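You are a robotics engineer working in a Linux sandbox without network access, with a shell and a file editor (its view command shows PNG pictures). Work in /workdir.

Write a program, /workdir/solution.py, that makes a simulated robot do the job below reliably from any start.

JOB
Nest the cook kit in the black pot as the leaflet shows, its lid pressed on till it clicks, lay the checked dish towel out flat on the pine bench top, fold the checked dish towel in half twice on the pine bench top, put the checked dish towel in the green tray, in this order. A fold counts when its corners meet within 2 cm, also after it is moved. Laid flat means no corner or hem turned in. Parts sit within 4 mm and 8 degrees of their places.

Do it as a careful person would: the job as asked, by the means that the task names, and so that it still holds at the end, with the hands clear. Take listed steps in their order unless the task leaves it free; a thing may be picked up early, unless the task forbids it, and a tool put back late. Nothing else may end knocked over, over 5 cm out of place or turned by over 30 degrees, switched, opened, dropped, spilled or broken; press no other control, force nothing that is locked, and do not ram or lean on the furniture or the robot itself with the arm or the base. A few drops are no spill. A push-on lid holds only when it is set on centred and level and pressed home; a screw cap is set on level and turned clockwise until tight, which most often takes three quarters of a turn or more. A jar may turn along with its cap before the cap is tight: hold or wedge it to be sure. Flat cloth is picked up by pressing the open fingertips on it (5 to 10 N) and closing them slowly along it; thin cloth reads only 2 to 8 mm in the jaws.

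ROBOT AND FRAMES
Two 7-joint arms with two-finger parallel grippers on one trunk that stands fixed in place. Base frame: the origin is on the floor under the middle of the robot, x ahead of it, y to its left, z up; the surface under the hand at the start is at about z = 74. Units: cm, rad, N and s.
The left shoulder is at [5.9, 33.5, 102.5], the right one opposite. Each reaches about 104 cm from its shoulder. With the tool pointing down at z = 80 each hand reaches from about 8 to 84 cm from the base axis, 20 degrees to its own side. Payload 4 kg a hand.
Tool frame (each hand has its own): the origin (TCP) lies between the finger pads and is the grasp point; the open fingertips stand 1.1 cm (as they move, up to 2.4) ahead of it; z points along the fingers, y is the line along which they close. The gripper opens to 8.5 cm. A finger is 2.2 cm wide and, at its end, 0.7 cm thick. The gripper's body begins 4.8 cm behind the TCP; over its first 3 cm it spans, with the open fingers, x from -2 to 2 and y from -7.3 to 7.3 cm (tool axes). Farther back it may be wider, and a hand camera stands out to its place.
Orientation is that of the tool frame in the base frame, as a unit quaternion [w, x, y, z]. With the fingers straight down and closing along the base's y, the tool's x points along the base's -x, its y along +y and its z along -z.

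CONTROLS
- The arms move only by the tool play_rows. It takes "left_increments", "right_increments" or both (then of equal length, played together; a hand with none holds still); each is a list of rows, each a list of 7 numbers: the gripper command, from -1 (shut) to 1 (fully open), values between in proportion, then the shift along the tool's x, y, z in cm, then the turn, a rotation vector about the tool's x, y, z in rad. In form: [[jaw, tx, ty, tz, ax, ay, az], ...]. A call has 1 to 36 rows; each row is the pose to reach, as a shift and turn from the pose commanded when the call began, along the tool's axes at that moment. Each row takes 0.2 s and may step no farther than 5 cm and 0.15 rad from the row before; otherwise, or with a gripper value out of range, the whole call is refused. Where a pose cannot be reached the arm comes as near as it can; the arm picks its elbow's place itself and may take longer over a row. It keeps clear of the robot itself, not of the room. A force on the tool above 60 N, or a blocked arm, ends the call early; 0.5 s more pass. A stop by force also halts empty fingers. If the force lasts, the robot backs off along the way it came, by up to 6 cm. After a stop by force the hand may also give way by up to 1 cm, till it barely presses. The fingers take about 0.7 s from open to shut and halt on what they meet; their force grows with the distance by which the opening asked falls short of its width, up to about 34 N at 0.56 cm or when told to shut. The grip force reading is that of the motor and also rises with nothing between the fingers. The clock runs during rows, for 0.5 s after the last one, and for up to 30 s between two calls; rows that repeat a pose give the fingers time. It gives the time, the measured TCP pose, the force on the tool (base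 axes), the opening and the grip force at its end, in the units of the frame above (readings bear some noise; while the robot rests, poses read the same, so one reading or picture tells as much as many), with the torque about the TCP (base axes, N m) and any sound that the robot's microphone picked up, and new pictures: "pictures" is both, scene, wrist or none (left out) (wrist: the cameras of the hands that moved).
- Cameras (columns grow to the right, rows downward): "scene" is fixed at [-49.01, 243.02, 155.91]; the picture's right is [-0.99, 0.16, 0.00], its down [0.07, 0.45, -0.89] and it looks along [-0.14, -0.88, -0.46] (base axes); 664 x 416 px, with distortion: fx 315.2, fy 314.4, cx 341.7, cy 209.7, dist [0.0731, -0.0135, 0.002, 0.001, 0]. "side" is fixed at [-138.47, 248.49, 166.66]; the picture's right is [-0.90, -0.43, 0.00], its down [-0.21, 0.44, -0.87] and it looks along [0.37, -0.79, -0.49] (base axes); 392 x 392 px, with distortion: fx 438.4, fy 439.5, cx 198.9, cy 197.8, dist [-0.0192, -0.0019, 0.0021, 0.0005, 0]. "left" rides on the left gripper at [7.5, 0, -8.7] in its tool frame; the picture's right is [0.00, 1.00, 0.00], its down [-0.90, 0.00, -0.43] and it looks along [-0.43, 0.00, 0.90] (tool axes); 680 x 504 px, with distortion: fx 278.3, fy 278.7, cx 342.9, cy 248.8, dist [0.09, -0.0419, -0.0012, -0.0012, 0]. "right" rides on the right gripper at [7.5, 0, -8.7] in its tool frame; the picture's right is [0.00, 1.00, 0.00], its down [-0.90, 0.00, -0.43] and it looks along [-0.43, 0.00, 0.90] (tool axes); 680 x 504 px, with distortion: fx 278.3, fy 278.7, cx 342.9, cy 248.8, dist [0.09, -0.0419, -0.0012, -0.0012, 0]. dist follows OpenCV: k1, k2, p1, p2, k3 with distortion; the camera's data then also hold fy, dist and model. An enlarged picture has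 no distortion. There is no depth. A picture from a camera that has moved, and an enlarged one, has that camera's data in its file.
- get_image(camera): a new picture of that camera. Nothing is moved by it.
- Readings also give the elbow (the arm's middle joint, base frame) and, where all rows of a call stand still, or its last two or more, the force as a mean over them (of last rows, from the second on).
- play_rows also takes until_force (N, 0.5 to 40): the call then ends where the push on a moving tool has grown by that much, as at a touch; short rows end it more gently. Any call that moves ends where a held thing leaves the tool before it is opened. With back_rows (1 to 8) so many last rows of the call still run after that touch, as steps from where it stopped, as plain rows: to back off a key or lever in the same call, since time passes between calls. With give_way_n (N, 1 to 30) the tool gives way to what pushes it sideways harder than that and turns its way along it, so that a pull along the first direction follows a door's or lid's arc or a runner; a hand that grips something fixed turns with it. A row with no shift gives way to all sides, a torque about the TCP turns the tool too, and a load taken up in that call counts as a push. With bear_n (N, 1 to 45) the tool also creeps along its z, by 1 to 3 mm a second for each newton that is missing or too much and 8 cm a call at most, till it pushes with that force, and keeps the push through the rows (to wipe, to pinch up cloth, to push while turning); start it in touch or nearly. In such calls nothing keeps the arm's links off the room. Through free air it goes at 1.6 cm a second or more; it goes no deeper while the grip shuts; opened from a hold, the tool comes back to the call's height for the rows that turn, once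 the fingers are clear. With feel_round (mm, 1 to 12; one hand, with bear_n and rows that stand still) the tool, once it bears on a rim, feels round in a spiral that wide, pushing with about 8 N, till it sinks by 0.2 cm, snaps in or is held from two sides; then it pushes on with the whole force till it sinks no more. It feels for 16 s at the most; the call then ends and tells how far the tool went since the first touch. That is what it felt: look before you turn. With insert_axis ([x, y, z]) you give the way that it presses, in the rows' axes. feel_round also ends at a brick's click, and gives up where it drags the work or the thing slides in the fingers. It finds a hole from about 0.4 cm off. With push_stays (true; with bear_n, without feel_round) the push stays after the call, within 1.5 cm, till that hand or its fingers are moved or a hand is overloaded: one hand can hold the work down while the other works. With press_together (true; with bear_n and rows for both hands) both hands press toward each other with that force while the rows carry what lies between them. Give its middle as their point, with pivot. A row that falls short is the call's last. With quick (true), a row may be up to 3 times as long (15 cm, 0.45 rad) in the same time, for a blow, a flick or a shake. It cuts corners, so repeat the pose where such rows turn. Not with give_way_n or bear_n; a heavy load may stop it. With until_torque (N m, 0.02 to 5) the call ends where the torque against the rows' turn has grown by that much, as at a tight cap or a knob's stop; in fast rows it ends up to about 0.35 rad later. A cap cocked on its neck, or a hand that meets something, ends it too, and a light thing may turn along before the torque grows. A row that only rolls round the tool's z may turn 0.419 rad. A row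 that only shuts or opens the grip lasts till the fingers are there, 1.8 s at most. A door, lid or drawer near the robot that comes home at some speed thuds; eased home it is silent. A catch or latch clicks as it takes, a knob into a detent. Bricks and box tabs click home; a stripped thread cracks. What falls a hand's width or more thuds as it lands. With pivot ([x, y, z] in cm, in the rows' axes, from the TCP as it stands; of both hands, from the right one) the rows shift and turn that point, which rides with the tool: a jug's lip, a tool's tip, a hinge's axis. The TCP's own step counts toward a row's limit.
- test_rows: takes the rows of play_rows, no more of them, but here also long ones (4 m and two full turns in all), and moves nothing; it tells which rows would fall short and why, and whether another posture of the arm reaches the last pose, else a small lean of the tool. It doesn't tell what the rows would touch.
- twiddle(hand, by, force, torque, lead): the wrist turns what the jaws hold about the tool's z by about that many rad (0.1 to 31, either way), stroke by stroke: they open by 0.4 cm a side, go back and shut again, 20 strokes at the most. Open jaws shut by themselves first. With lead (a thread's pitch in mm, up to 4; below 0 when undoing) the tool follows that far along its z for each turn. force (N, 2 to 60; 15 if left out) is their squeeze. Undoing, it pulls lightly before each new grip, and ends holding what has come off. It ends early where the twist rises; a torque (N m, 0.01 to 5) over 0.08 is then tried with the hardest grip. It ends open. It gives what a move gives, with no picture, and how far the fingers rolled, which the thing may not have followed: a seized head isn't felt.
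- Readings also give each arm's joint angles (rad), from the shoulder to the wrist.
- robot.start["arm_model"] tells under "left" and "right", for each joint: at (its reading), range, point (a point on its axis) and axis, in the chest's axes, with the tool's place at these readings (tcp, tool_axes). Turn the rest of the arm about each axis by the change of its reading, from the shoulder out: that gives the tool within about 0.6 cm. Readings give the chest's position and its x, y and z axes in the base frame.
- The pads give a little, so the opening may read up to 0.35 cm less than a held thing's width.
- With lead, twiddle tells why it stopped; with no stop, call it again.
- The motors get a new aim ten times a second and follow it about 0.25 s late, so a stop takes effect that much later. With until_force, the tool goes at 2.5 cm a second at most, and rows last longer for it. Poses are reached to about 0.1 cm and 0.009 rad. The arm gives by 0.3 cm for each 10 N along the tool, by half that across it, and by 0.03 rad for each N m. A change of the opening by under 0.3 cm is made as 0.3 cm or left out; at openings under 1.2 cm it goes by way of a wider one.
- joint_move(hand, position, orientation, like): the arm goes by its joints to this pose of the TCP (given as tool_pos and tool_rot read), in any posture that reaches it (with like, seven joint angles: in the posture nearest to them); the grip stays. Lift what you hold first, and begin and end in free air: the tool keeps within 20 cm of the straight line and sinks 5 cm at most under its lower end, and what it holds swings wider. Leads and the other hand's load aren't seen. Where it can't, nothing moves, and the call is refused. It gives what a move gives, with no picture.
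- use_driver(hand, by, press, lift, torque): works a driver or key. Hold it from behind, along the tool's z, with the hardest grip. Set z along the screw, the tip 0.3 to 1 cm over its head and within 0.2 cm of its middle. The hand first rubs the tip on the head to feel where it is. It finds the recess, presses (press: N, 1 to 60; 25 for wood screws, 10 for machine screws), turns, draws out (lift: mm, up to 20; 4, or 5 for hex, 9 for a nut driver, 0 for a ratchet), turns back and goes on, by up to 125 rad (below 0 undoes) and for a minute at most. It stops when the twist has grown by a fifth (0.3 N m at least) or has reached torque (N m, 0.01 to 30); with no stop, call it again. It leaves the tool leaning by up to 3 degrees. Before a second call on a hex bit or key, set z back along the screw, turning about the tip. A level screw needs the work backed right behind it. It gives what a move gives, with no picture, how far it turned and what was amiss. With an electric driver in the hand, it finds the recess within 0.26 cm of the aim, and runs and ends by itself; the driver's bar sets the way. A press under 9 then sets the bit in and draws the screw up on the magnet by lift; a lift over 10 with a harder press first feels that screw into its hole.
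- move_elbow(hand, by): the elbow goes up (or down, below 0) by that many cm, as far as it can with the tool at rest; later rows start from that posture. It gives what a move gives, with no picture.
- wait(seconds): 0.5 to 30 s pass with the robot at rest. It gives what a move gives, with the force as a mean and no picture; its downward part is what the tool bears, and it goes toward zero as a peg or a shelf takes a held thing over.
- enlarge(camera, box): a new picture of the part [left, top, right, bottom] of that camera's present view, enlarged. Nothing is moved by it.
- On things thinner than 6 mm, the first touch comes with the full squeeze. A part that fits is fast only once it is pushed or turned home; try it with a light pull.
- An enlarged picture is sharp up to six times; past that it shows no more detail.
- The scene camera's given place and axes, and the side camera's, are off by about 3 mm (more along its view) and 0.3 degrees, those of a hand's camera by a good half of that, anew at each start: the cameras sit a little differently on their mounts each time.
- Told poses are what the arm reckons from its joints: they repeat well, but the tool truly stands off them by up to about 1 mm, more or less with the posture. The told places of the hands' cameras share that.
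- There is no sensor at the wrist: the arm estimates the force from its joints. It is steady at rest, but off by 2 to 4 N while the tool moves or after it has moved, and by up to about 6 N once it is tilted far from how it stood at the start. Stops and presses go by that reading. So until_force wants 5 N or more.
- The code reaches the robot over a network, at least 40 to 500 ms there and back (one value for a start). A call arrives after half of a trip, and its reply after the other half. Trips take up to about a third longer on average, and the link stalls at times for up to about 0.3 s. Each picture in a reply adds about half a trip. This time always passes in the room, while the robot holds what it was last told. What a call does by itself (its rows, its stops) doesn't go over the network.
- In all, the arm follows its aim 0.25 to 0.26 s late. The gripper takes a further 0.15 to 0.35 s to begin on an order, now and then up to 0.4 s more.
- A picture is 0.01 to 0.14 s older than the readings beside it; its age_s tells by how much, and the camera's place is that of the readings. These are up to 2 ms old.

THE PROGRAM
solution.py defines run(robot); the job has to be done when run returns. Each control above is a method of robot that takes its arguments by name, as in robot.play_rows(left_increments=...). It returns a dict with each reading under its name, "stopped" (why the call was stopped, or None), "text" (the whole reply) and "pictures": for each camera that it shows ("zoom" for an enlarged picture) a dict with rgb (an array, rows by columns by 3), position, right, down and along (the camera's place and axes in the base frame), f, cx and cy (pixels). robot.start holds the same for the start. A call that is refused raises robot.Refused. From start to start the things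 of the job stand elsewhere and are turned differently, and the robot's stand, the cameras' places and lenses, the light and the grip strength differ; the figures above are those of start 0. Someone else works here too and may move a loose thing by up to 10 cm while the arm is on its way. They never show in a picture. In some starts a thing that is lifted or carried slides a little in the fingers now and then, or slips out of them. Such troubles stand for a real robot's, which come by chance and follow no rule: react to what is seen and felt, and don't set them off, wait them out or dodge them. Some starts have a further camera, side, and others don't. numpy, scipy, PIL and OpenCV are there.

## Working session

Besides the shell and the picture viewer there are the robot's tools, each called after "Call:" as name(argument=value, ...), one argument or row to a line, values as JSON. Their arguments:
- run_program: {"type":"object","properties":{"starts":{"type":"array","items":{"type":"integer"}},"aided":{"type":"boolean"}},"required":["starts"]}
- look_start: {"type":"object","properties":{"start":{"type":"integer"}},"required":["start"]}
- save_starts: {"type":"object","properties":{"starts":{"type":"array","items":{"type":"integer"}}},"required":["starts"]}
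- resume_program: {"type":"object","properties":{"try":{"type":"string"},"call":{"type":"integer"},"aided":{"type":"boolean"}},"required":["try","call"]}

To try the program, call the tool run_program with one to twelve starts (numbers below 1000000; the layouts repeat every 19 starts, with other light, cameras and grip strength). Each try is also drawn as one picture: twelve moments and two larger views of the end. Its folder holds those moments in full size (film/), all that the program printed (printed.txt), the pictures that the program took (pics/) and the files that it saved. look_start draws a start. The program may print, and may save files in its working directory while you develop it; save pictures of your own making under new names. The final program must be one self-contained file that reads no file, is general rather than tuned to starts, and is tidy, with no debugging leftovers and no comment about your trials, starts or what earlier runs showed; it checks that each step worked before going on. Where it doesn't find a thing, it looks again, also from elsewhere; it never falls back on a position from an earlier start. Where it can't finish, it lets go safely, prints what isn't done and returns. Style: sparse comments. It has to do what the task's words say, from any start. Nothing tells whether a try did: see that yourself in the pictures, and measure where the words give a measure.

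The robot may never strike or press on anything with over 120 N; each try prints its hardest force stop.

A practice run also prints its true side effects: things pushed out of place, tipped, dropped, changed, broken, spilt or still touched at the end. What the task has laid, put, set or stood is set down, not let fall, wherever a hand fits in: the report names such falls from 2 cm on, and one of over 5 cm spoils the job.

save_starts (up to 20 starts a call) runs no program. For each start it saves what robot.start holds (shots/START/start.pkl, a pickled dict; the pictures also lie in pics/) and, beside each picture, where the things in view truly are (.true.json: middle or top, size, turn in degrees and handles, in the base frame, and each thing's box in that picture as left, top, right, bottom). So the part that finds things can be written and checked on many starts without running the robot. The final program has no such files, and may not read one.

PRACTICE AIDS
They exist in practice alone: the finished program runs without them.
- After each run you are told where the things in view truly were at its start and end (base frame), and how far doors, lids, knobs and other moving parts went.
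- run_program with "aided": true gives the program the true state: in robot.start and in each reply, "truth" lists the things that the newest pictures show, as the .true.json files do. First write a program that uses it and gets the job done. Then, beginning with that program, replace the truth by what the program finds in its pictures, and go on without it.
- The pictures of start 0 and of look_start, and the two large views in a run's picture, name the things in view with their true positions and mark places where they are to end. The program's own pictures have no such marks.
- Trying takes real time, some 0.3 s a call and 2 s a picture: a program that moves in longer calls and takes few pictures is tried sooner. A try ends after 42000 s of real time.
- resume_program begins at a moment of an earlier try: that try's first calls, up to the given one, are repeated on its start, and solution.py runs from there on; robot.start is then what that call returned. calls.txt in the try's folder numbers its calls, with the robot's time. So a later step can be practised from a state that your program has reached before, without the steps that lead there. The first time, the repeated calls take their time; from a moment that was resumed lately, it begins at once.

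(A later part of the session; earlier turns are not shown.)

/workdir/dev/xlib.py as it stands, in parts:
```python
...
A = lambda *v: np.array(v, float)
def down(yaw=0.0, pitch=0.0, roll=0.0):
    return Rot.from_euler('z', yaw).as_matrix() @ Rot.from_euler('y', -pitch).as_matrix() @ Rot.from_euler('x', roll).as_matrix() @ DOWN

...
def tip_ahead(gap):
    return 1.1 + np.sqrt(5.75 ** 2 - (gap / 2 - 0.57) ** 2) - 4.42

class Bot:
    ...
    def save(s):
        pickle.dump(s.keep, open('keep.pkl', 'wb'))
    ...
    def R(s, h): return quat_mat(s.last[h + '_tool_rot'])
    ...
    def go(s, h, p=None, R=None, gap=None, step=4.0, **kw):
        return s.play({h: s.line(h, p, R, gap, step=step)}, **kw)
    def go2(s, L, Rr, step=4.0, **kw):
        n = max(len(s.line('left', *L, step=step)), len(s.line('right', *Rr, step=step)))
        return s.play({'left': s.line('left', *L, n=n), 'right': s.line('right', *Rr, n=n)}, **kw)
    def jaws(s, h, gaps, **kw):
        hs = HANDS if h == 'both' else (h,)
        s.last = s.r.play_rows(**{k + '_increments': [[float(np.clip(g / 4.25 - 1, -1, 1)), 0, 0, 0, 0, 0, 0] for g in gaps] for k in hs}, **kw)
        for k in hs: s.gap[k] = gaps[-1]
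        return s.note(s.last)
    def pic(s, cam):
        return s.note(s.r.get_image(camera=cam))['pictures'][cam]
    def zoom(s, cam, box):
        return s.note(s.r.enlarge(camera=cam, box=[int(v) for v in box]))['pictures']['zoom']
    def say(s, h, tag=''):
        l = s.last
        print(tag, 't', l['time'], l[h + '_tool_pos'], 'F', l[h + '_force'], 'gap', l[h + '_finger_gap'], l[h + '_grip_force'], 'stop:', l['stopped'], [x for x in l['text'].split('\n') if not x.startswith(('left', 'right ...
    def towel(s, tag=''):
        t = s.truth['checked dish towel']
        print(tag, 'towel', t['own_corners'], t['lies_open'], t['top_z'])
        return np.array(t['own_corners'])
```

```bash
cd /workdir; cat > dev/mont.py <<'EOF'
import sys, cv2, numpy as np
def mont(files, out, cols=2, w=680):
    ims = []
    for f in files:
        im = cv2.imread(f) if isinstance(f, str) else f
        h = int(w * 504 / 680)
        s = min(w / im.shape[1], h / im.shape[0])
        im = cv2.resize(im, None, fx=s, fy=s, interpolation=cv2.INTER_AREA if s < 1 else cv2.INTER_LINEAR)
        c = np.zeros((h, w, 3), np.uint8); c[:im.shape[0], :im.shape[1]] = im[:h, :w]
        if isinstance(f, str): cv2.putText(c, f.split('/')[-1][:-4], (4, 16), 0, 0.5, (255, 0, 255), 1)
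        ims.append(c)
    while len(ims) % cols: ims.append(ims[0] * 0)
    cv2.imwrite(out, np.vstack([np.hstack(ims[i:i + cols]) for i in range(0, len(ims), cols)]))
if __name__ == '__main__':
    mont(sys.argv[3:], '/workdir/v/o.png', int(sys.argv[1]), int(sys.argv[2]))
EOF
P=runs/003_start0/pics; python3 dev/mont.py 2 680 $P/001_right.png $P/004_right.png $P/006_right.png $P/009_left.png
```

```text
(no output)
```

View /workdir/v/o.png

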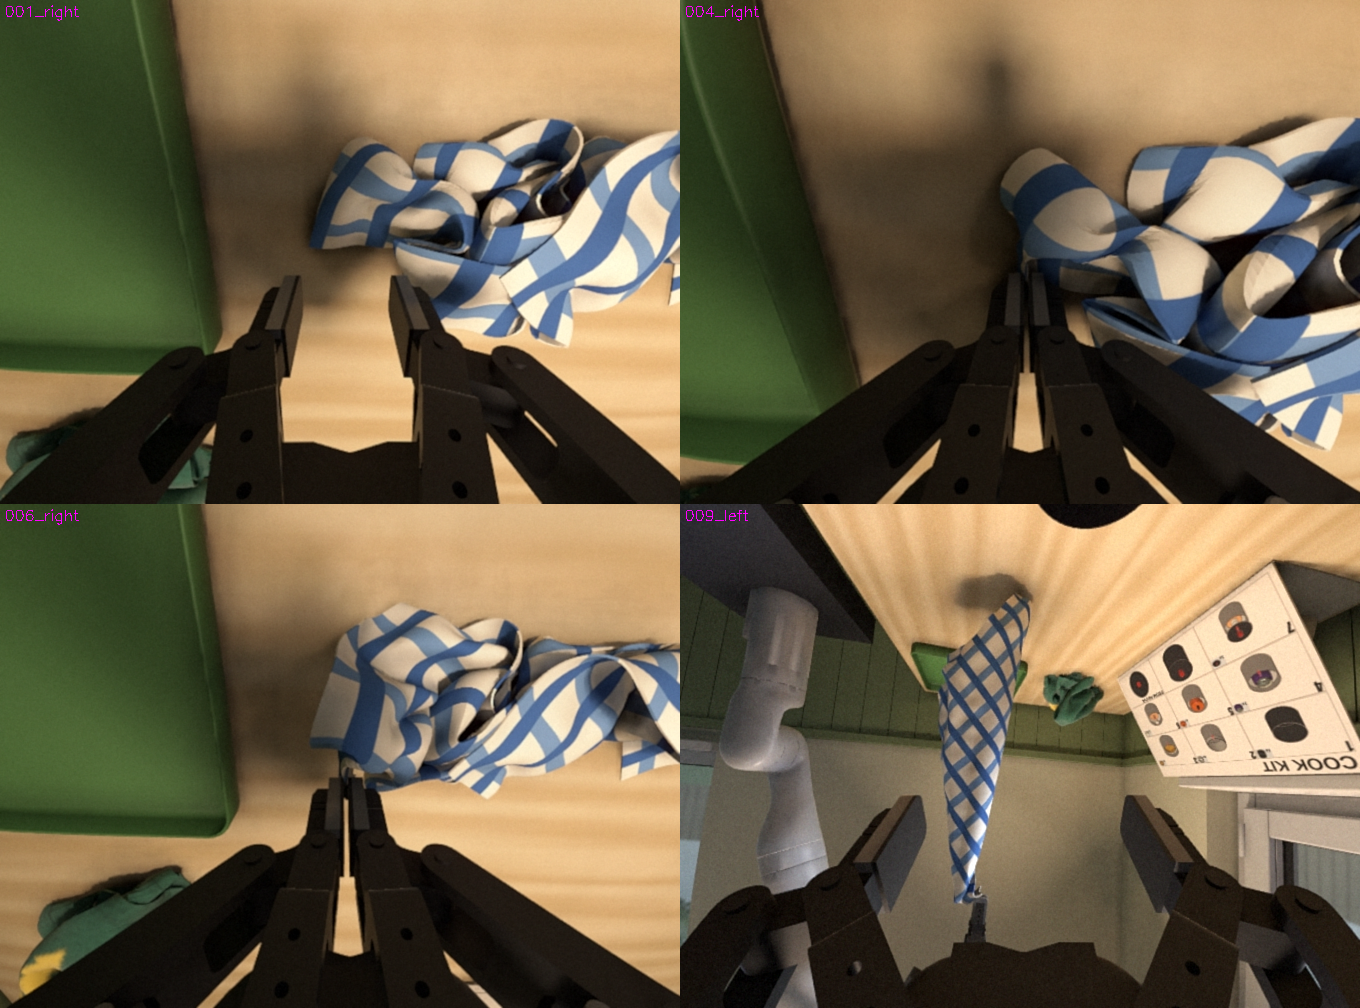

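```bash
cd /workdir; cat >> dev/xlib.py <<'EOF'

def pinch(b, h, xy, yaw, g0=3.5, pictures=None):
    kw = {'pictures': pictures} if pictures else {}
    p = A(xy[0], xy[1], 74 + tip_ahead(g0))
    b.go(h, p + A(0, 0, 9), down(yaw), gap=g0)
    b.go(h, p + A(0, 0, 0.8), down(yaw), step=3)
    b.go(h, p - A(0, 0, 0.6), down(yaw), until_force=5, step=0.5)
    b.jaws(h, [g0] * 2 + list(np.linspace(g0, 0, 8)) + [0] * 2, bear_n=7, **kw); b.say(h, 'pinch')
EOF
cat dev/xlib.py > solution.py; cat >> solution.py <<'EOF'

def run(robot):
    b = Bot(robot)
    t0 = time.time()
    C = b.towel()
    pinch(b, 'right', C[0][:2] + A(-0.5, 1.5), 0)
    b.go('right', b.p('right') + A(0, -5, 8))
    b.pic('right'); C = b.towel()
    pinch(b, 'left', C[2][:2] + A(-1, -1.2), 0)
    ym = (C[0][1] + C[2][1]) / 2; xm = 45
    b.go2((b.p('left') + A(0, 0, 20), down()), (b.p('right') + A(0, 0, 12), down()))
    b.go2((A(xm, ym + 22, 108), down()), (A(xm, ym - 22, 108), down()), pictures='wrist'); b.towel('up')
    b.go2((A(xm, ym + 24, 108), down()), (A(xm, ym - 24, 108), down()), pictures='wrist'); b.towel('wide'); b.say('left'); b.say('right')
    b.zoom('scene', [60, 80, 260, 220])
    print('real', time.time() - t0, time.strftime('%X'))
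    b.save()
EOF
```

```text
(no output)
```

Call:
run_program(
  starts=[0,4,10],
  aided=true,
)

```text
start 0: the program ran to its end; ended at 26 s after 14 calls; force stops 0; side effects: none; picture: runs/004_start0/film.png
truly, at the start (base frame, cm): windscreen ring middle [52.5, 23.5, 77.7], turned -90.0 degrees; brass dish middle [31.0, 20.2, 75.9], turned 76.0 degrees; purple can stove middle [41.5, 24.5, 77.2], turned -90.0 degrees; orange flame cover middle [41.3, 7.5, 76.7], turned -90.0 degrees; white fuel measure middle [42.2, 14.9, 75.7], turned 149.0 degrees; billy lid middle [29.2, 8.0, 76.3], turned -14.0 degrees; checked dish towel middle [44.8, -21.9, 76.7], its own corners [[47.0, -34.4, 74.1], [41.2, -24.8, 74.1], [51.6, -10.4, 74.1], [45.3, -27.0, 80.6]], 15% lying open; pine bench top top [61.5, -20.5, 74.0], turned 90.0 degrees; camp tray top [40.0, -56.0, 74.4], turned -93.0 degrees; black billy pot middle [52.3, 8.8, 78.8], turned -90.0 degrees; cook kit board middle [42.5, 16.0, 75.0], turned -90.0 degrees; cook kit leaflet middle [90.4, -24.8, 87.3], turned -90.0 degrees
truly, at the end (base frame, cm): windscreen ring middle [52.5, 23.5, 77.7], turned -90.0 degrees; brass dish middle [31.0, 20.2, 75.9], turned 76.0 degrees; purple can stove middle [41.5, 24.5, 77.2], turned -90.0 degrees; orange flame cover middle [41.3, 7.5, 76.7], turned -90.0 degrees; white fuel measure middle [42.2, 14.9, 75.7], turned 149.0 degrees; billy lid middle [29.2, 8.0, 76.3], turned -14.0 degrees; checked dish towel middle [45.1, -21.9, 76.3], its own corners [[46.9, -33.6, 74.1], [41.2, -24.8, 74.1], [51.7, -11.9, 74.1], [46.1, -27.4, 79.5]], 16% lying open; pine bench top top [61.5, -20.5, 74.0], turned 90.0 degrees; camp tray top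 [40.0, -56.0, 74.4], turned -93.0 degrees; black billy pot middle [52.3, 8.8, 78.8], turned -90.0 degrees; green tray middle [40.0, -56.0, 75.5], turned -93.0 degrees; cook kit board middle [42.5, 16.0, 75.0], turned -90.0 degrees; green camp t-shirt middle [71.1, -56.0, 77.5], its own corners (two of the hem, then the upper outer ends) [[79.2, -56.4, 74.2], [71.6, -58.3, 74.1], [69.5, -46.1, 74.1], [77.2, -63.3, 74.3]], the middle of its top edge [62.0, -50.7, 74.2], 17% lying open
 towel [[47.0, -34.4, 74.1], [41.2, -24.8, 74.1], [51.6, -10.4, 74.1], [45.3, -27.0, 80.6]] 0.15 82.7
pinch t 9.5 [46.63, -32.83, 76.59] F [-0.3, -1.3, 7.6] gap 0.0 27.7 stop: None []
 towel [[46.9, -33.6, 74.1], [41.2, -24.8, 74.1], [51.6, -10.4, 74.1], [46.1, -27.4, 79.5]] 0.15 82.7
pinch t 20.9 [50.73, -11.67, 76.53] F [0.1, 0.7, 6.0] gap 0.0 27.6 stop: None []
up towel [[46.9, -33.6, 74.1], [41.2, -24.8, 74.1], [51.7, -11.9, 74.1], [46.1, -27.4, 79.5]] 0.16 80.3
wide towel [[46.9, -33.6, 74.1], [41.2, -24.8, 74.1], [51.7, -11.9, 74.1], [46.1, -27.4, 79.5]] 0.16 80.3
 t 25.8 [45.03, 1.87, 107.88] F [-0.9, -0.7, 1.2] gap 0.0 27.1 stop: None []
 t 25.8 [45.03, -46.07, 107.97] F [-1.8, -0.7, -0.6] gap 0.0 27.0 stop: None []
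real 69.72347450256348 05:35:27

start 4: the program ran to its end; ended at 30 s after 14 calls; force stops 0; side effects: camp towel is still touched; picture: runs/004_start4/film.png
truly, at the start (base frame, cm): windscreen ring middle [56.3, 25.7, 77.7], turned -166.0 degrees; brass dish middle [33.0, 25.8, 75.9], turned -19.0 degrees; purple can stove middle [46.5, 24.5, 77.2], turned -90.0 degrees; orange flame cover middle [46.3, 7.5, 76.7], turned -90.0 degrees; white fuel measure middle [46.9, 17.6, 75.7], turned 73.0 degrees; billy lid middle [36.3, 10.0, 76.3], turned -90.0 degrees; checked dish towel middle [53.0, -13.7, 76.3], its own corners [[53.5, -26.6, 74.1], [48.2, -18.0, 74.1], [60.7, -5.3, 74.1], [63.2, -14.0, 74.7]], 17% lying open; pine bench top top [66.5, -20.5, 74.0], turned 90.0 degrees; camp tray top [48.4, -55.3, 74.4], turned -91.0 degrees; cook kit board middle [47.5, 16.0, 75.0], turned -90.0 degrees; black billy pot middle [57.3, 8.8, 78.8], turned -90.0 degrees
truly, at the end (base frame, cm): windscreen ring middle [56.3, 25.7, 77.7], turned -166.0 degrees; brass dish middle [33.0, 25.8, 75.9], turned -19.0 degrees; purple can stove middle [46.5, 24.5, 77.2], turned -90.0 degrees; orange flame cover middle [46.3, 7.5, 76.7], turned -90.0 degrees; white fuel measure middle [46.9, 17.6, 75.7], turned 73.0 degrees; billy lid middle [36.3, 10.0, 76.3], turned -90.0 degrees; checked dish towel middle [45.6, -34.9, 83.5], its own corners [[45.8, -44.6, 103.4], [36.1, -40.0, 75.8], [54.4, -21.1, 74.1], [58.3, -36.0, 74.1]], 23% lying open; pine bench top top [66.5, -20.5, 74.0], turned 90.0 degrees; camp tray top [48.4, -55.3, 74.4], turned -91.0 degrees; black billy pot middle [57.3, 8.8, 78.8], turned -90.0 degrees; cook kit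 board middle [47.5, 16.0, 75.0], turned -90.0 degrees; green tray middle [48.4, -55.3, 75.5], turned -91.0 degrees
 towel [[53.5, -26.6, 74.1], [48.2, -18.0, 74.1], [60.7, -5.3, 74.1], [63.2, -14.0, 74.7]] 0.17 80.7
pinch t 9.3 [53.07, -25.06, 76.72] F [-0.4, 1.7, 7.4] gap 0.19 33.4 stop: None []
 towel [[53.2, -32.1, 79.4], [48.1, -18.5, 74.1], [60.7, -5.2, 74.1], [63.4, -14.1, 74.4]] 0.2 83.1
pinch t 24.8 [59.76, -6.44, 76.76] F [-1.1, -0.2, 7.4] gap 0.76 9.0 stop: None []
up towel [[45.8, -42.4, 103.3], [35.9, -40.1, 75.8], [54.7, -20.8, 74.1], [57.9, -36.0, 74.1]] 0.22 106.7
wide towel [[45.8, -44.6, 103.4], [36.2, -39.9, 75.7], [54.4, -21.1, 74.1], [58.3, -35.8, 74.1]] 0.23 106.8
 t 29.8 [44.99, 5.41, 107.93] F [-0.7, -2.0, 0.9] gap 0.0 26.7 stop: None []
 t 29.8 [45.0, -42.69, 108.05] F [0.6, 1.8, -0.8] gap 0.19 33.9 stop: None []
real 103.09060192108154 05:36:00

start 10: the program ran to its end; ended at 36 s after 14 calls; force stops 0; side effects: camp towel is still touched; picture: runs/004_start10/film.png
truly, at the start (base frame, cm): windscreen ring middle [62.5, 23.5, 77.7], turned -90.0 degrees; brass dish middle [42.5, 22.7, 75.9], turned 88.0 degrees; purple can stove middle [51.5, 24.5, 77.2], turned -90.0 degrees; orange flame cover middle [51.8, 9.2, 76.7], turned 11.0 degrees; white fuel measure middle [50.5, 16.2, 75.7], turned -90.0 degrees; billy lid middle [41.3, 10.0, 76.3], turned -90.0 degrees; checked dish towel middle [61.7, -18.7, 76.1], its own corners [[62.0, -32.3, 74.1], [56.5, -22.7, 74.1], [66.5, -8.5, 74.1], [73.3, -15.3, 74.2]], 22% lying open; pine bench top top [71.5, -20.5, 74.0], turned 90.0 degrees; camp tray top [52.7, -47.8, 74.4], turned -100.0 degrees; cook kit board middle [52.5, 16.0, 75.0], turned -90.0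 degrees; black billy pot middle [62.3, 8.8, 78.8], turned -90.0 degrees; green tray middle [52.7, -47.8, 75.5], turned -100.0 degrees
truly, at the end (base frame, cm): windscreen ring middle [62.5, 23.5, 77.7], turned -90.0 degrees; brass dish middle [42.5, 22.7, 75.9], turned 88.0 degrees; purple can stove middle [51.5, 24.5, 77.2], turned -90.0 degrees; orange flame cover middle [51.8, 9.2, 76.7], turned 11.0 degrees; white fuel measure middle [50.5, 16.2, 75.7], turned -90.0 degrees; billy lid middle [41.3, 10.0, 76.3], turned -90.0 degrees; checked dish towel middle [43.8, 0.6, 90.5], its own corners [[55.0, -5.2, 74.1], [41.0, -3.4, 74.1], [43.0, 5.3, 93.1], [51.0, 5.4, 99.3]], 13% lying open; pine bench top top [71.5, -20.5, 74.0], turned 90.0 degrees; camp tray top [52.7, -47.8, 74.4], turned -100.0 degrees; green tray middle [52.7, -47.8, 75.5], turned -100.0 degrees; black billy pot middle [62.3, 8.8, 78.8], turned -90.0 degrees; cook kit board middle [52.5, 16.0, 75.0], turned -90.0 degrees
 towel [[62.0, -32.3, 74.1], [56.5, -22.7, 74.1], [66.5, -8.5, 74.1], [73.3, -15.3, 74.2]] 0.22 80.8
pinch t 9.9 [61.59, -30.75, 76.83] F [0.3, 0.7, 6.8] gap 0.0 21.1 stop: None []
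 towel [[61.5, -33.1, 74.1], [56.6, -22.7, 74.1], [66.5, -8.5, 74.1], [73.3, -15.2, 74.2]] 0.23 80.3
pinch t 27.3 [65.53, -9.76, 76.88] F [0.0, -1.5, 6.6] gap 0.56 5.4 stop: None []
up towel [[54.8, -5.0, 74.1], [41.1, -3.8, 74.1], [43.1, 3.3, 93.0], [51.2, 3.6, 99.1]] 0.12 107.5
wide towel [[55.0, -5.2, 74.1], [41.0, -3.5, 74.1], [43.0, 5.4, 93.1], [51.0, 5.5, 99.3]] 0.13 107.6
 t 34.8 [44.98, 3.22, 108.01] F [0.2, -1.3, 0.0] gap 0.28 24.5 stop: None []
 t 34.8 [45.0, -44.8, 108.08] F [-1.8, 0.1, 0.8] gap 0.0 19.6 stop: None []
real 124.12705659866333 05:36:22
```

```bash
cd /workdir; ls runs; ls runs/004*/pics/*.png
```

```text
002_start0
003_start0
004_start0
004_start10
004_start4
runs/004_start0/pics/000_left.png
runs/004_start0/pics/000_right.png
runs/004_start0/pics/000_scene.png
runs/004_start0/pics/000_side.png
runs/004_start0/pics/007_right.png
runs/004_start0/pics/015_left.png
runs/004_start0/pics/015_right.png
runs/004_start0/pics/016_left.png
runs/004_start0/pics/016_right.png
runs/004_start0/pics/017_zoom.png
runs/004_start10/pics/000_left.png
runs/004_start10/pics/000_right.png
runs/004_start10/pics/000_scene.png
runs/004_start10/pics/000_side.png
runs/004_start10/pics/007_right.png
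runs/004_start10/pics/015_left.png
runs/004_start10/pics/015_right.png
runs/004_start10/pics/017_left.png
runs/004_start10/pics/017_right.png
runs/004_start10/pics/018_zoom.png
runs/004_start4/pics/000_left.png
runs/004_start4/pics/000_right.png
runs/004_start4/pics/000_scene.png
runs/004_start4/pics/000_side.png
runs/004_start4/pics/007_right.png
runs/004_start4/pics/015_left.png
runs/004_start4/pics/015_right.png
runs/004_start4/pics/016_left.png
runs/004_start4/pics/016_right.png
runs/004_start4/pics/018_zoom.png
```

```bash
cd /workdir; python3 dev/mont.py 3 560 runs/004_start0/pics/007_right.png runs/004_start4/pics/007_right.png runs/004_start10/pics/007_right.png runs/004_start0/pics/015_left.png runs/004_start4/pics/015_right.png runs/004_start10/pics/015_left.png; cat runs/004_start10/calls.txt
```

```text
1 2.1 s play_rows
2 3.4 s play_rows
3 4.8 s play_rows
4 9.9 s play_rows
5 12.1 s play_rows
6 12.3 s get_image
7 15.9 s play_rows
8 17.4 s play_rows
9 18.9 s play_rows
10 27.3 s play_rows
11 29.7 s play_rows
12 33.5 s play_rows
13 34.8 s play_rows
14 35.3 s enlarge
```

View /workdir/v/o.png

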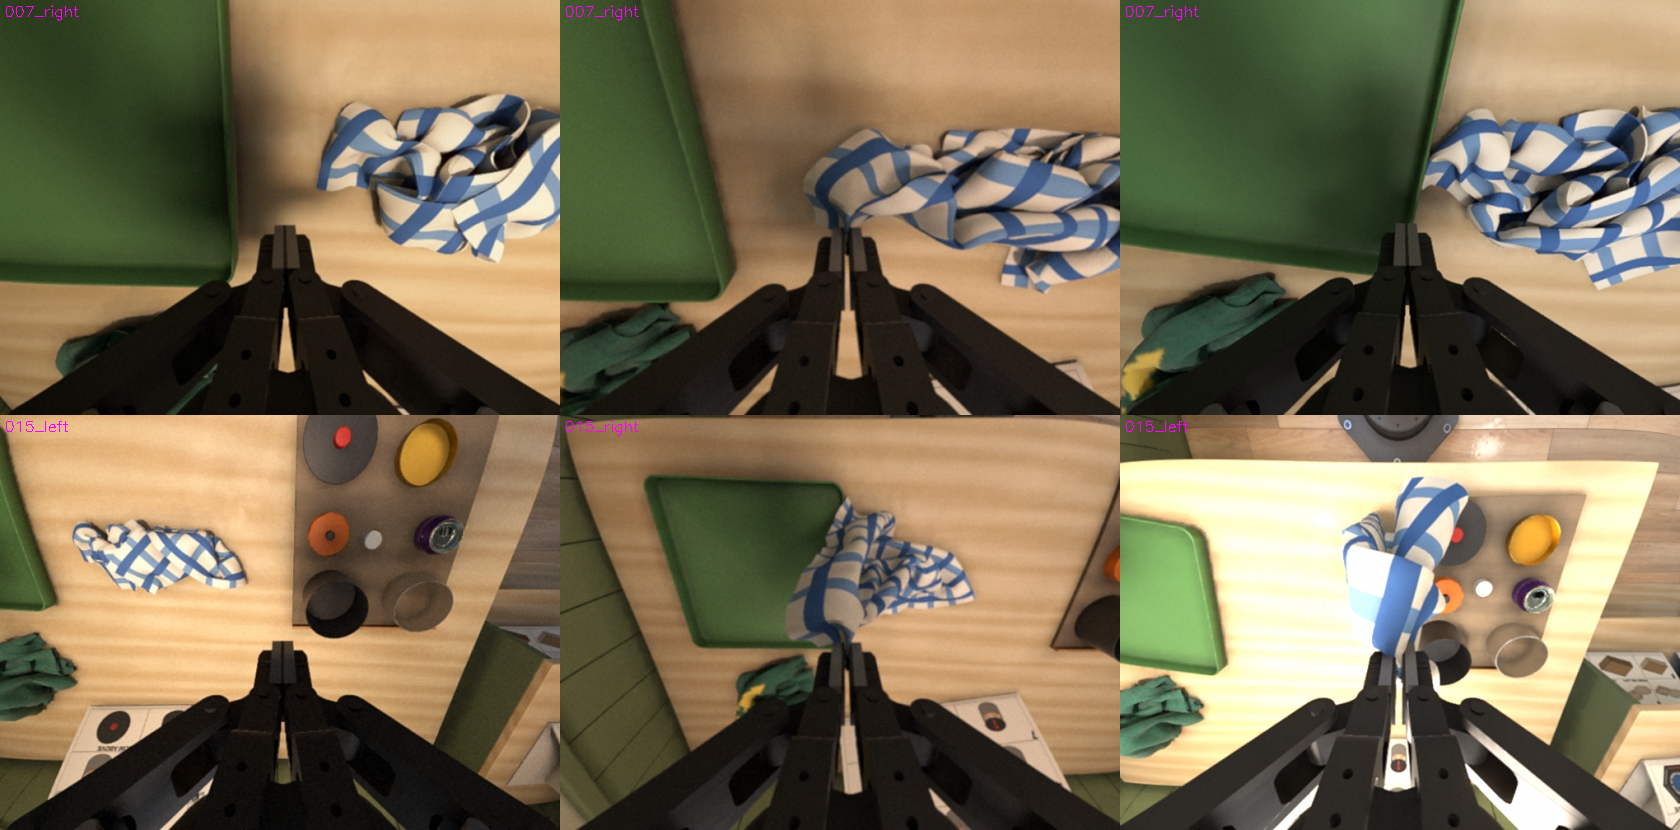

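```bash
cd /workdir; cat dev/xlib.py > solution.py; cat >> solution.py <<'EOF'

def run(robot):
    b = Bot(robot)
    b.go('right', A(48, -23, 124), down())
    b.go2((A(48, -5, 105), down(), 4.5), (A(48, -55, 92), down()), pictures='wrist')
    C = b.towel()
    d = (C[0] - C[2])[:2]; d /= np.linalg.norm(d)
    yaw = np.arctan2(d[1], d[0]) + np.pi
    print('yaw', yaw)
    pinch(b, 'left', C[2][:2] + 3.2 * d, yaw, 4.5, 'wrist')
    b.go('left', b.p('left') + A(0, 0, 10), pictures='wrist'); b.say('left'); b.towel()
    ym = -21; xm = 48
    b.go2((A(xm, ym + 20, 110), down(yaw)), (A(xm, ym - 20, 110), down()), pictures='wrist'); b.towel('up')
    b.go2((A(xm, ym + 23, 110), down(yaw)), (A(xm, ym - 23, 110), down()), pictures='wrist'); b.towel('wide'); b.say('left'); b.say('right')
    b.zoom('scene', [90, 80, 240, 200])
    b.save()
EOF
```

```text
(no output)
```

Call:
resume_program(
  try="003_start0",
  call=6,
  aided=true,
)

```text
start 0: the program ran to its end; ended at 42 s after 10 calls; force stops 0; side effects: camp towel is still touched; picture: runs/005_start0/film.png
truly, at the start (base frame, cm): windscreen ring middle [52.5, 23.5, 77.7], turned -90.0 degrees; brass dish middle [31.0, 20.2, 75.9], turned 76.0 degrees; purple can stove middle [41.5, 24.5, 77.2], turned -90.0 degrees; orange flame cover middle [41.3, 7.5, 76.7], turned -90.0 degrees; white fuel measure middle [42.2, 14.9, 75.7], turned 149.0 degrees; billy lid middle [29.2, 8.0, 76.3], turned -14.0 degrees; checked dish towel middle [44.8, -21.9, 76.7], its own corners [[47.0, -34.4, 74.1], [41.2, -24.8, 74.1], [51.6, -10.4, 74.1], [45.3, -27.0, 80.6]], 15% lying open; pine bench top top [61.5, -20.5, 74.0], turned 90.0 degrees; camp tray top [40.0, -56.0, 74.4], turned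 -93.0 degrees; black billy pot middle [52.3, 8.8, 78.8], turned -90.0 degrees; cook kit board middle [42.5, 16.0, 75.0], turned -90.0 degrees; cook kit leaflet middle [90.4, -24.8, 87.3], turned -90.0 degrees
truly, at the end (base frame, cm): windscreen ring middle [52.5, 23.5, 77.7], turned -90.0 degrees; brass dish middle [31.0, 20.2, 75.9], turned 76.0 degrees; purple can stove middle [41.5, 24.5, 77.2], turned -90.0 degrees; orange flame cover middle [41.3, 7.5, 76.7], turned -90.0 degrees; white fuel measure middle [42.2, 14.9, 75.7], turned 149.0 degrees; billy lid middle [29.2, 8.0, 76.3], turned -14.0 degrees; checked dish towel middle [46.3, -19.6, 101.7], its own corners [[47.7, -43.4, 106.0], [44.0, -26.9, 85.0], [51.3, 7.1, 106.6], [49.0, -13.2, 85.7]], 11% lying open; pine bench top top [61.5, -20.5, 74.0], turned 90.0 degrees; camp tray top [40.0, -56.0, 74.4], turned -93.0 degrees; black billy pot middle [52.3, 8.8, 78.8], turned -90.0 degrees; green tray middle [40.0, -56.0, 75.5], turned -93.0 degrees; cook kit board middle [42.5, 16.0, 75.0], turned -90.0 degrees; green camp t-shirt middle [71.1, -56.0, 77.5], its own corners (two of the hem, then the upper outer ends) [[79.2, -56.4, 74.2], [71.6, -58.3, 74.1], [69.5, -46.1, 74.1], [77.2, -63.3, 74.3]], the middle of its top edge [62.0, -50.7, 74.2], 17% lying open
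 towel [[47.9, -54.5, 88.0], [49.2, -40.8, 74.6], [50.3, -18.1, 74.1], [44.3, -39.0, 74.1]] 0.28 91.6
yaw 1.5049575574922027
pinch t 36.6 [50.19, -21.41, 76.58] F [1.3, 0.9, 7.7] gap 0.23 33.7 stop: None []
 t 37.8 [50.04, -21.36, 86.08] F [0.3, 0.8, -0.5] gap 0.2 34.0 stop: None []
 towel [[47.9, -54.5, 88.0], [49.3, -40.6, 74.8], [54.0, -17.9, 82.5], [44.5, -38.0, 74.1]] 0.24 91.6
up towel [[47.8, -40.7, 105.9], [44.9, -28.6, 82.7], [51.9, 2.9, 106.7], [47.8, -11.9, 83.4]] 0.18 109.6
wide towel [[47.7, -43.4, 106.0], [45.0, -26.9, 84.9], [51.4, 6.9, 106.6], [49.0, -13.4, 85.6]] 0.12 109.6
 t 41.7 [48.01, 2.02, 110.11] F [0.0, -1.1, 1.7] gap 0.2 33.7 stop: None []
 t 41.7 [47.95, -43.85, 109.95] F [-1.6, 0.4, -1.2] gap 0.16 34.1 stop: None []
```

```bash
cd /workdir; R=$(ls -d runs/* | tail -1); python3 dev/mont.py 3 560 $(ls $R/pics/*.png | tail -9)
```

```text
(no output)
```

View /workdir/v/o.png

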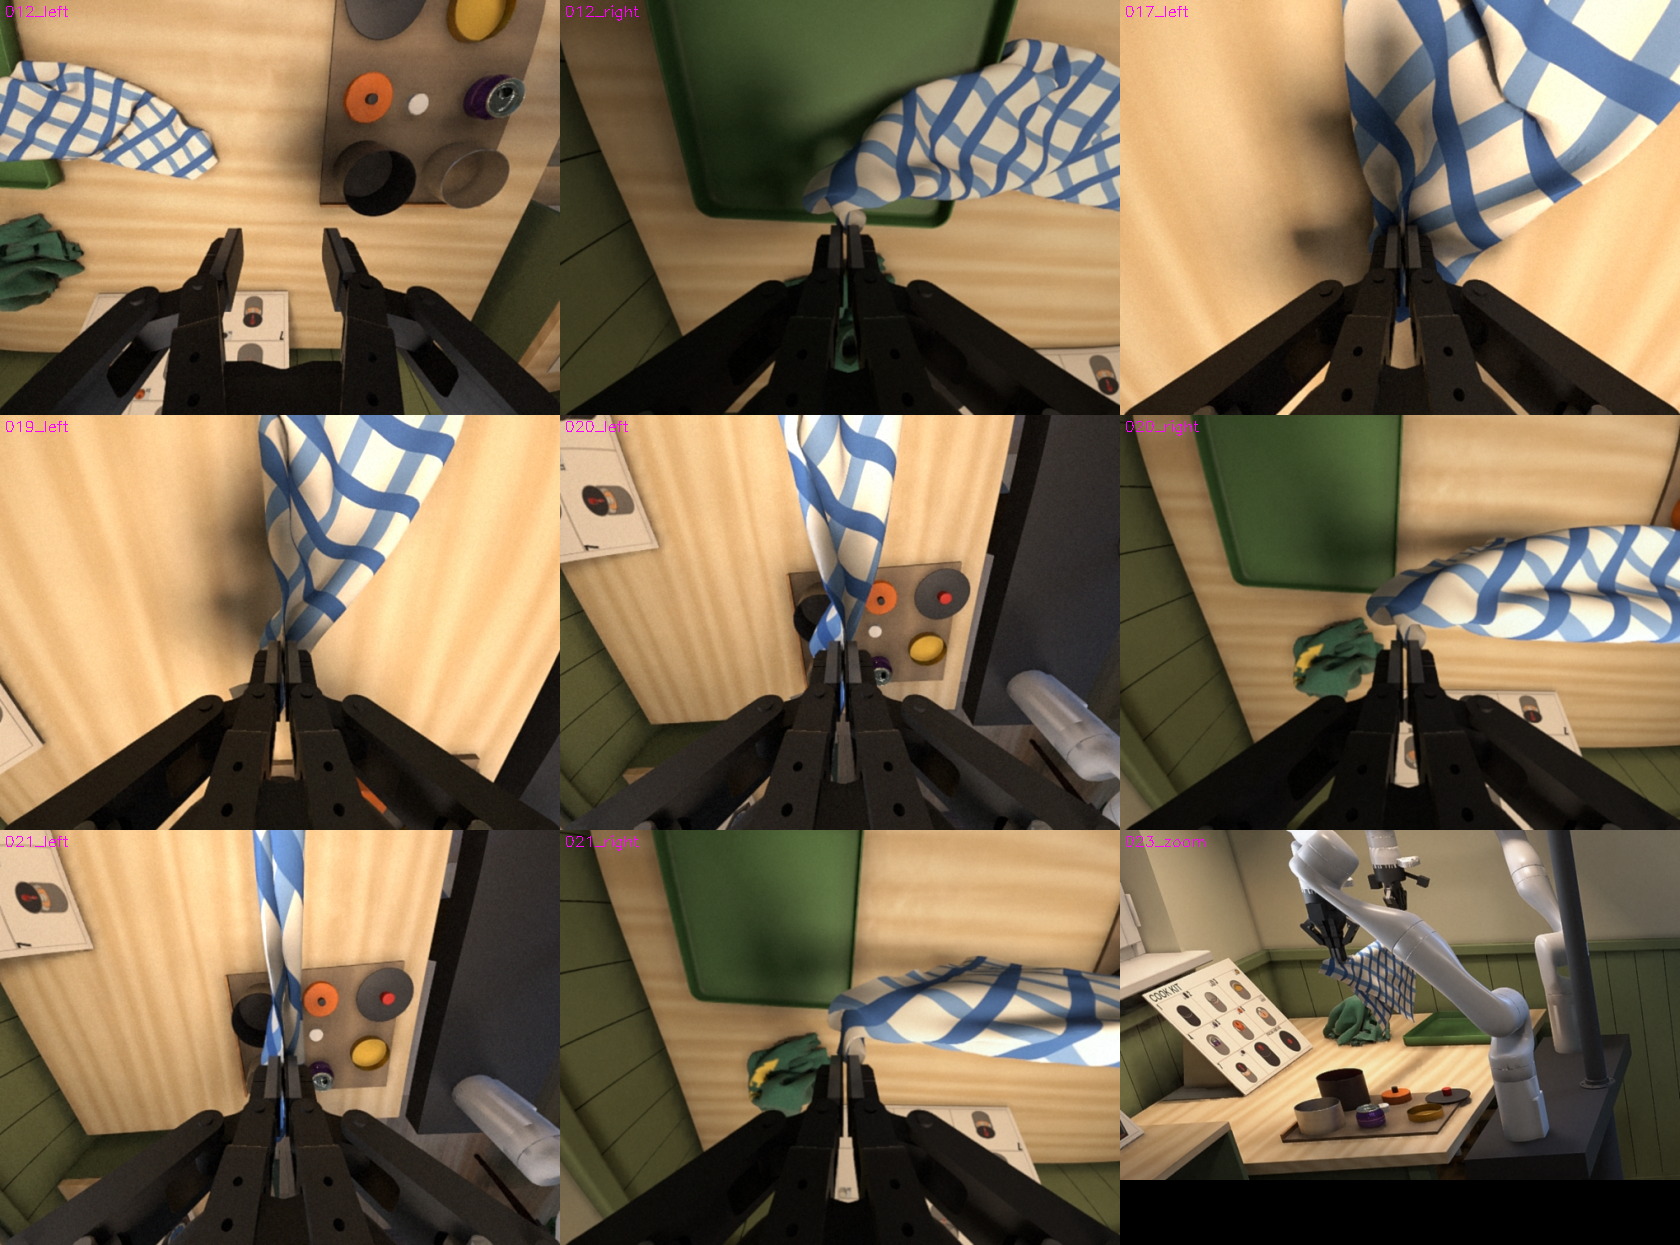

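```bash
cd /workdir; tail -3 runs/005_start0/calls.txt; cat >> dev/xlib.py <<'EOF'

def unit(v):
    v = np.array(v, float); return v / np.linalg.norm(v)

def near_yaw(yaw, ref):
    return ref + (yaw - ref + np.pi / 2) % np.pi - np.pi / 2

def yaw_of(R):
    return np.arctan2(-R[0, 1], R[1, 1])
EOF
cat dev/xlib.py > solution.py; cat >> solution.py <<'EOF'

def run(robot):
    b = Bot(robot)
    yl = 1.5
    ym = -21
    b.go2((A(52, ym + 23, 99), down(yl)), (A(52, ym - 23, 99), down()))
    b.go2((A(28, ym + 22.5, 78.5), down(yl)), (A(28, ym - 22.5, 80), down()), step=2)
    b.go('left', gap=4.5)
    b.go('left', b.p('left') + A(0, 0, 10))
    b.go('left', A(45, -16, 100), down(), pictures='wrist')
    C = b.towel('laid')
    d = unit(unit((C[0] - C[1])[:2]) + unit((C[2] - C[1])[:2]))
    yaw = near_yaw(np.arctan2(d[1], d[0]), 0)
    pinch(b, 'left', C[1][:2] + 3.2 * d, yaw, 4.5, 'wrist')
    b.go2((b.p('left') + A(0, 0, 15), down(yaw)), (b.p('right') + A(3, 3, 12), down()), pictures='wrist'); b.towel()
    b.go2((A(36, ym + 12.5, 119), down(0.78)), (A(36, ym - 12.5, 119), down()), pictures='wrist'); b.towel('hang')
    b.zoom('scene', [90, 80, 240, 200])
    b.save()
EOF
```

```text
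14 40.8 s play_rows
15 41.7 s play_rows
16 41.9 s enlarge
```

Call:
resume_program(
  try="005_start0",
  call=16,
  aided=true,
)

```text
start 0: the program ran to its end; ended at 69 s after 12 calls; force stops 0; side effects: camp towel is still touched; picture: runs/006_start0/film.png
truly, at the start (base frame, cm): windscreen ring middle [52.5, 23.5, 77.7], turned -90.0 degrees; brass dish middle [31.0, 20.2, 75.9], turned 76.0 degrees; purple can stove middle [41.5, 24.5, 77.2], turned -90.0 degrees; orange flame cover middle [41.3, 7.5, 76.7], turned -90.0 degrees; white fuel measure middle [42.2, 14.9, 75.7], turned 149.0 degrees; billy lid middle [29.2, 8.0, 76.3], turned -14.0 degrees; checked dish towel middle [44.8, -21.9, 76.7], its own corners [[47.0, -34.4, 74.1], [41.2, -24.8, 74.1], [51.6, -10.4, 74.1], [45.3, -27.0, 80.6]], 15% lying open; pine bench top top [61.5, -20.5, 74.0], turned 90.0 degrees; camp tray top [40.0, -56.0, 74.4], turned -93.0 degrees; black billy pot middle [52.3, 8.8, 78.8], turned -90.0 degrees; cook kit board middle [42.5, 16.0, 75.0], turned -90.0 degrees; cook kit leaflet middle [90.4, -24.8, 87.3], turned -90.0 degrees
truly, at the end (base frame, cm): windscreen ring middle [52.5, 23.5, 77.7], turned -90.0 degrees; brass dish middle [31.0, 20.2, 75.9], turned 76.0 degrees; purple can stove middle [41.5, 24.5, 77.2], turned -90.0 degrees; orange flame cover middle [41.3, 7.5, 76.7], turned -90.0 degrees; white fuel measure middle [42.2, 14.9, 75.7], turned 149.0 degrees; billy lid middle [29.2, 8.1, 76.3], turned -14.0 degrees; checked dish towel middle [32.9, -21.1, 100.5], its own corners [[35.8, -32.9, 115.0], [38.2, -6.3, 117.5], [34.2, -8.7, 77.6], [26.7, -21.7, 84.2]], 12% lying open; pine bench top top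 [61.5, -20.5, 74.0], turned 90.0 degrees; camp tray top [40.0, -56.0, 74.4], turned -93.0 degrees
laid towel [[27.8, -43.0, 76.0], [47.1, -28.8, 75.0], [29.5, 7.0, 76.8], [49.5, -15.2, 74.2]] 0.49 79.7
pinch t 62.6 [44.03, -28.14, 76.55] F [-1.1, 1.2, 7.8] gap 0.2 34.0 stop: None []
 towel [[30.7, -40.2, 87.9], [46.9, -28.8, 86.9], [29.5, 3.1, 76.1], [49.6, -21.9, 74.4]] 0.39 91.5
hang towel [[35.8, -32.9, 115.0], [38.2, -6.3, 117.5], [29.3, -9.5, 78.2], [28.8, -22.5, 83.7]] 0.11 118.1
```

```bash
cd /workdir; R=$(ls -d runs/* | tail -1); python3 dev/mont.py 3 500 $(ls $R/pics/*.png | tail -7); tail -1 $R/calls.txt
```

```text
28 68.5 s enlarge
```

View /workdir/v/o.png

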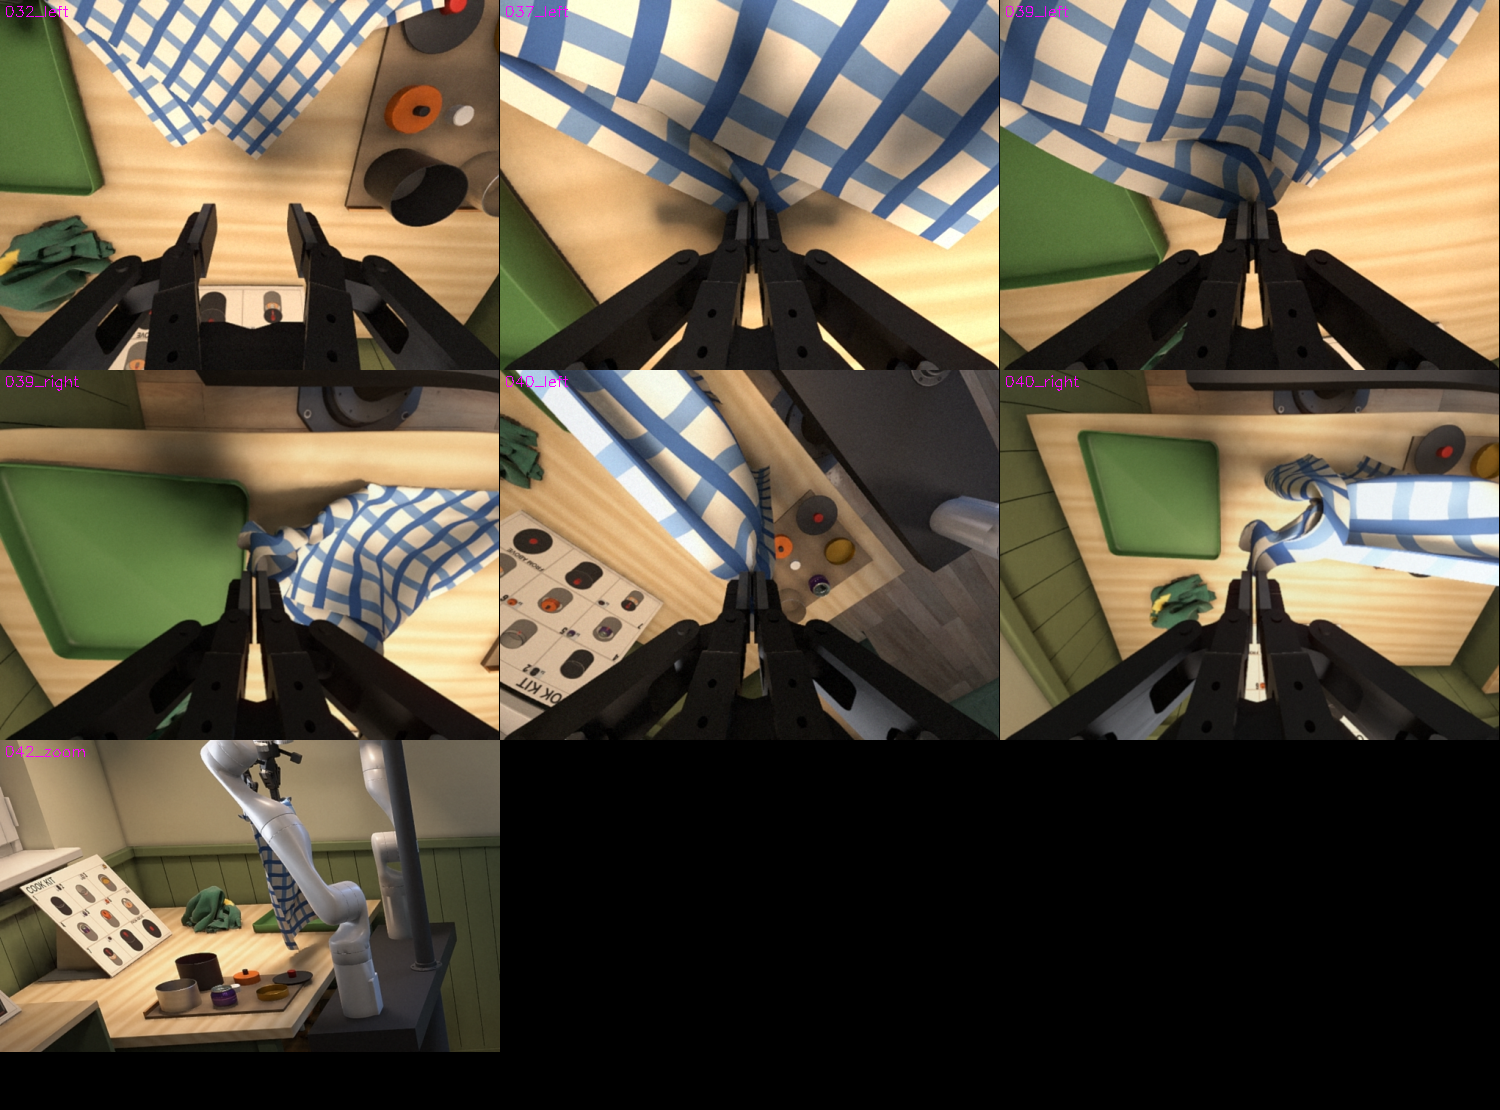

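```bash
cd /workdir; cat dev/xlib.py > solution.py; cat >> solution.py <<'EOF'

def run(robot):
    b = Bot(robot)
    ym = -21
    b.go2((A(28, ym + 13.2, 119), down(0.78)), (A(28, ym - 13.2, 119), down()), step=2)
    b.last = robot.wait(seconds=1.5); b.pic('right'); b.towel('hang')
    b.go2((A(28, ym + 13.2, 114), down(0.78)), (A(28, ym - 13.2, 114), down()), step=2)
    b.go2((A(64, ym + 13.2, 80), down(0.78)), (A(64, ym - 13.2, 80), down()), step=2)
    b.go2((A(67, ym + 13.2, 77), down(0.78)), (A(67, ym - 13.2, 77), down()), step=2, pictures='wrist'); b.towel('laid')
    b.jaws('both', [4.5, 4.5])
    b.go2((A(60, ym + 20, 95), down(0)), (A(60, ym - 13.2, 95), down()))
    b.go2((A(50, 15, 105), down(0)), (A(52, ym, 110), down(0, -0.3), 8.5), pictures='wrist'); b.towel('free')
    b.save()
EOF
```

```text
(no output)
```

Call:
resume_program(
  try="006_start0",
  call=28,
  aided=true,
)

```text
start 0: the program ran to its end; ended at 89 s after 9 calls; force stops 0; side effects: none; picture: runs/007_start0/film.png
truly, at the start (base frame, cm): windscreen ring middle [52.5, 23.5, 77.7], turned -90.0 degrees; brass dish middle [31.0, 20.2, 75.9], turned 76.0 degrees; purple can stove middle [41.5, 24.5, 77.2], turned -90.0 degrees; orange flame cover middle [41.3, 7.5, 76.7], turned -90.0 degrees; white fuel measure middle [42.2, 14.9, 75.7], turned 149.0 degrees; billy lid middle [29.2, 8.0, 76.3], turned -14.0 degrees; checked dish towel middle [44.8, -21.9, 76.7], its own corners [[47.0, -34.4, 74.1], [41.2, -24.8, 74.1], [51.6, -10.4, 74.1], [45.3, -27.0, 80.6]], 15% lying open; pine bench top top [61.5, -20.5, 74.0], turned 90.0 degrees; camp tray top [40.0, -56.0, 74.4], turned -93.0 degrees; black billy pot middle [52.3, 8.8, 78.8],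 turned -90.0 degrees; cook kit board middle [42.5, 16.0, 75.0], turned -90.0 degrees; cook kit leaflet middle [90.4, -24.8, 87.3], turned -90.0 degrees
truly, at the end (base frame, cm): windscreen ring middle [52.5, 23.5, 77.7], turned -90.0 degrees; brass dish middle [31.0, 20.2, 75.9], turned 76.0 degrees; purple can stove middle [41.5, 24.5, 77.2], turned -90.0 degrees; orange flame cover middle [41.3, 7.5, 76.7], turned -90.0 degrees; white fuel measure middle [42.2, 14.9, 75.7], turned 149.0 degrees; billy lid middle [29.2, 8.1, 76.3], turned -14.0 degrees; checked dish towel middle [48.8, -20.9, 74.6], its own corners [[65.9, -32.4, 74.1], [69.7, -5.1, 74.9], [27.7, -4.9, 74.1], [29.0, -25.3, 74.4]], 73% lying open; pine bench top top [61.5, -20.5, 74.0], turned 90.0 degrees; camp tray top [40.0, -56.0, 74.4], turned -93.0 degrees; black billy pot middle [52.3, 8.8, 78.8], turned -90.0 degrees; cook kit board middle [42.5, 16.0, 75.0], turned -90.0 degrees
hang towel [[27.5, -33.8, 114.7], [30.1, -5.5, 117.6], [25.0, -6.6, 77.8], [20.1, -22.1, 82.7]] 0.11 117.9
laid towel [[65.3, -33.8, 74.1], [69.4, -5.8, 76.1], [27.7, -4.9, 74.1], [29.0, -25.3, 74.4]] 0.71 77.4
free towel [[65.9, -32.4, 74.1], [69.7, -5.1, 74.9], [27.7, -4.9, 74.1], [29.0, -25.3, 74.4]] 0.73 77.4
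```

```bash
cd /workdir; R=$(ls -d runs/* | tail -1); python3 dev/mont.py 2 680 $(ls $R/pics/*.png | tail -4); tail -1 $R/calls.txt
```

```text
37 89.3 s play_rows
```

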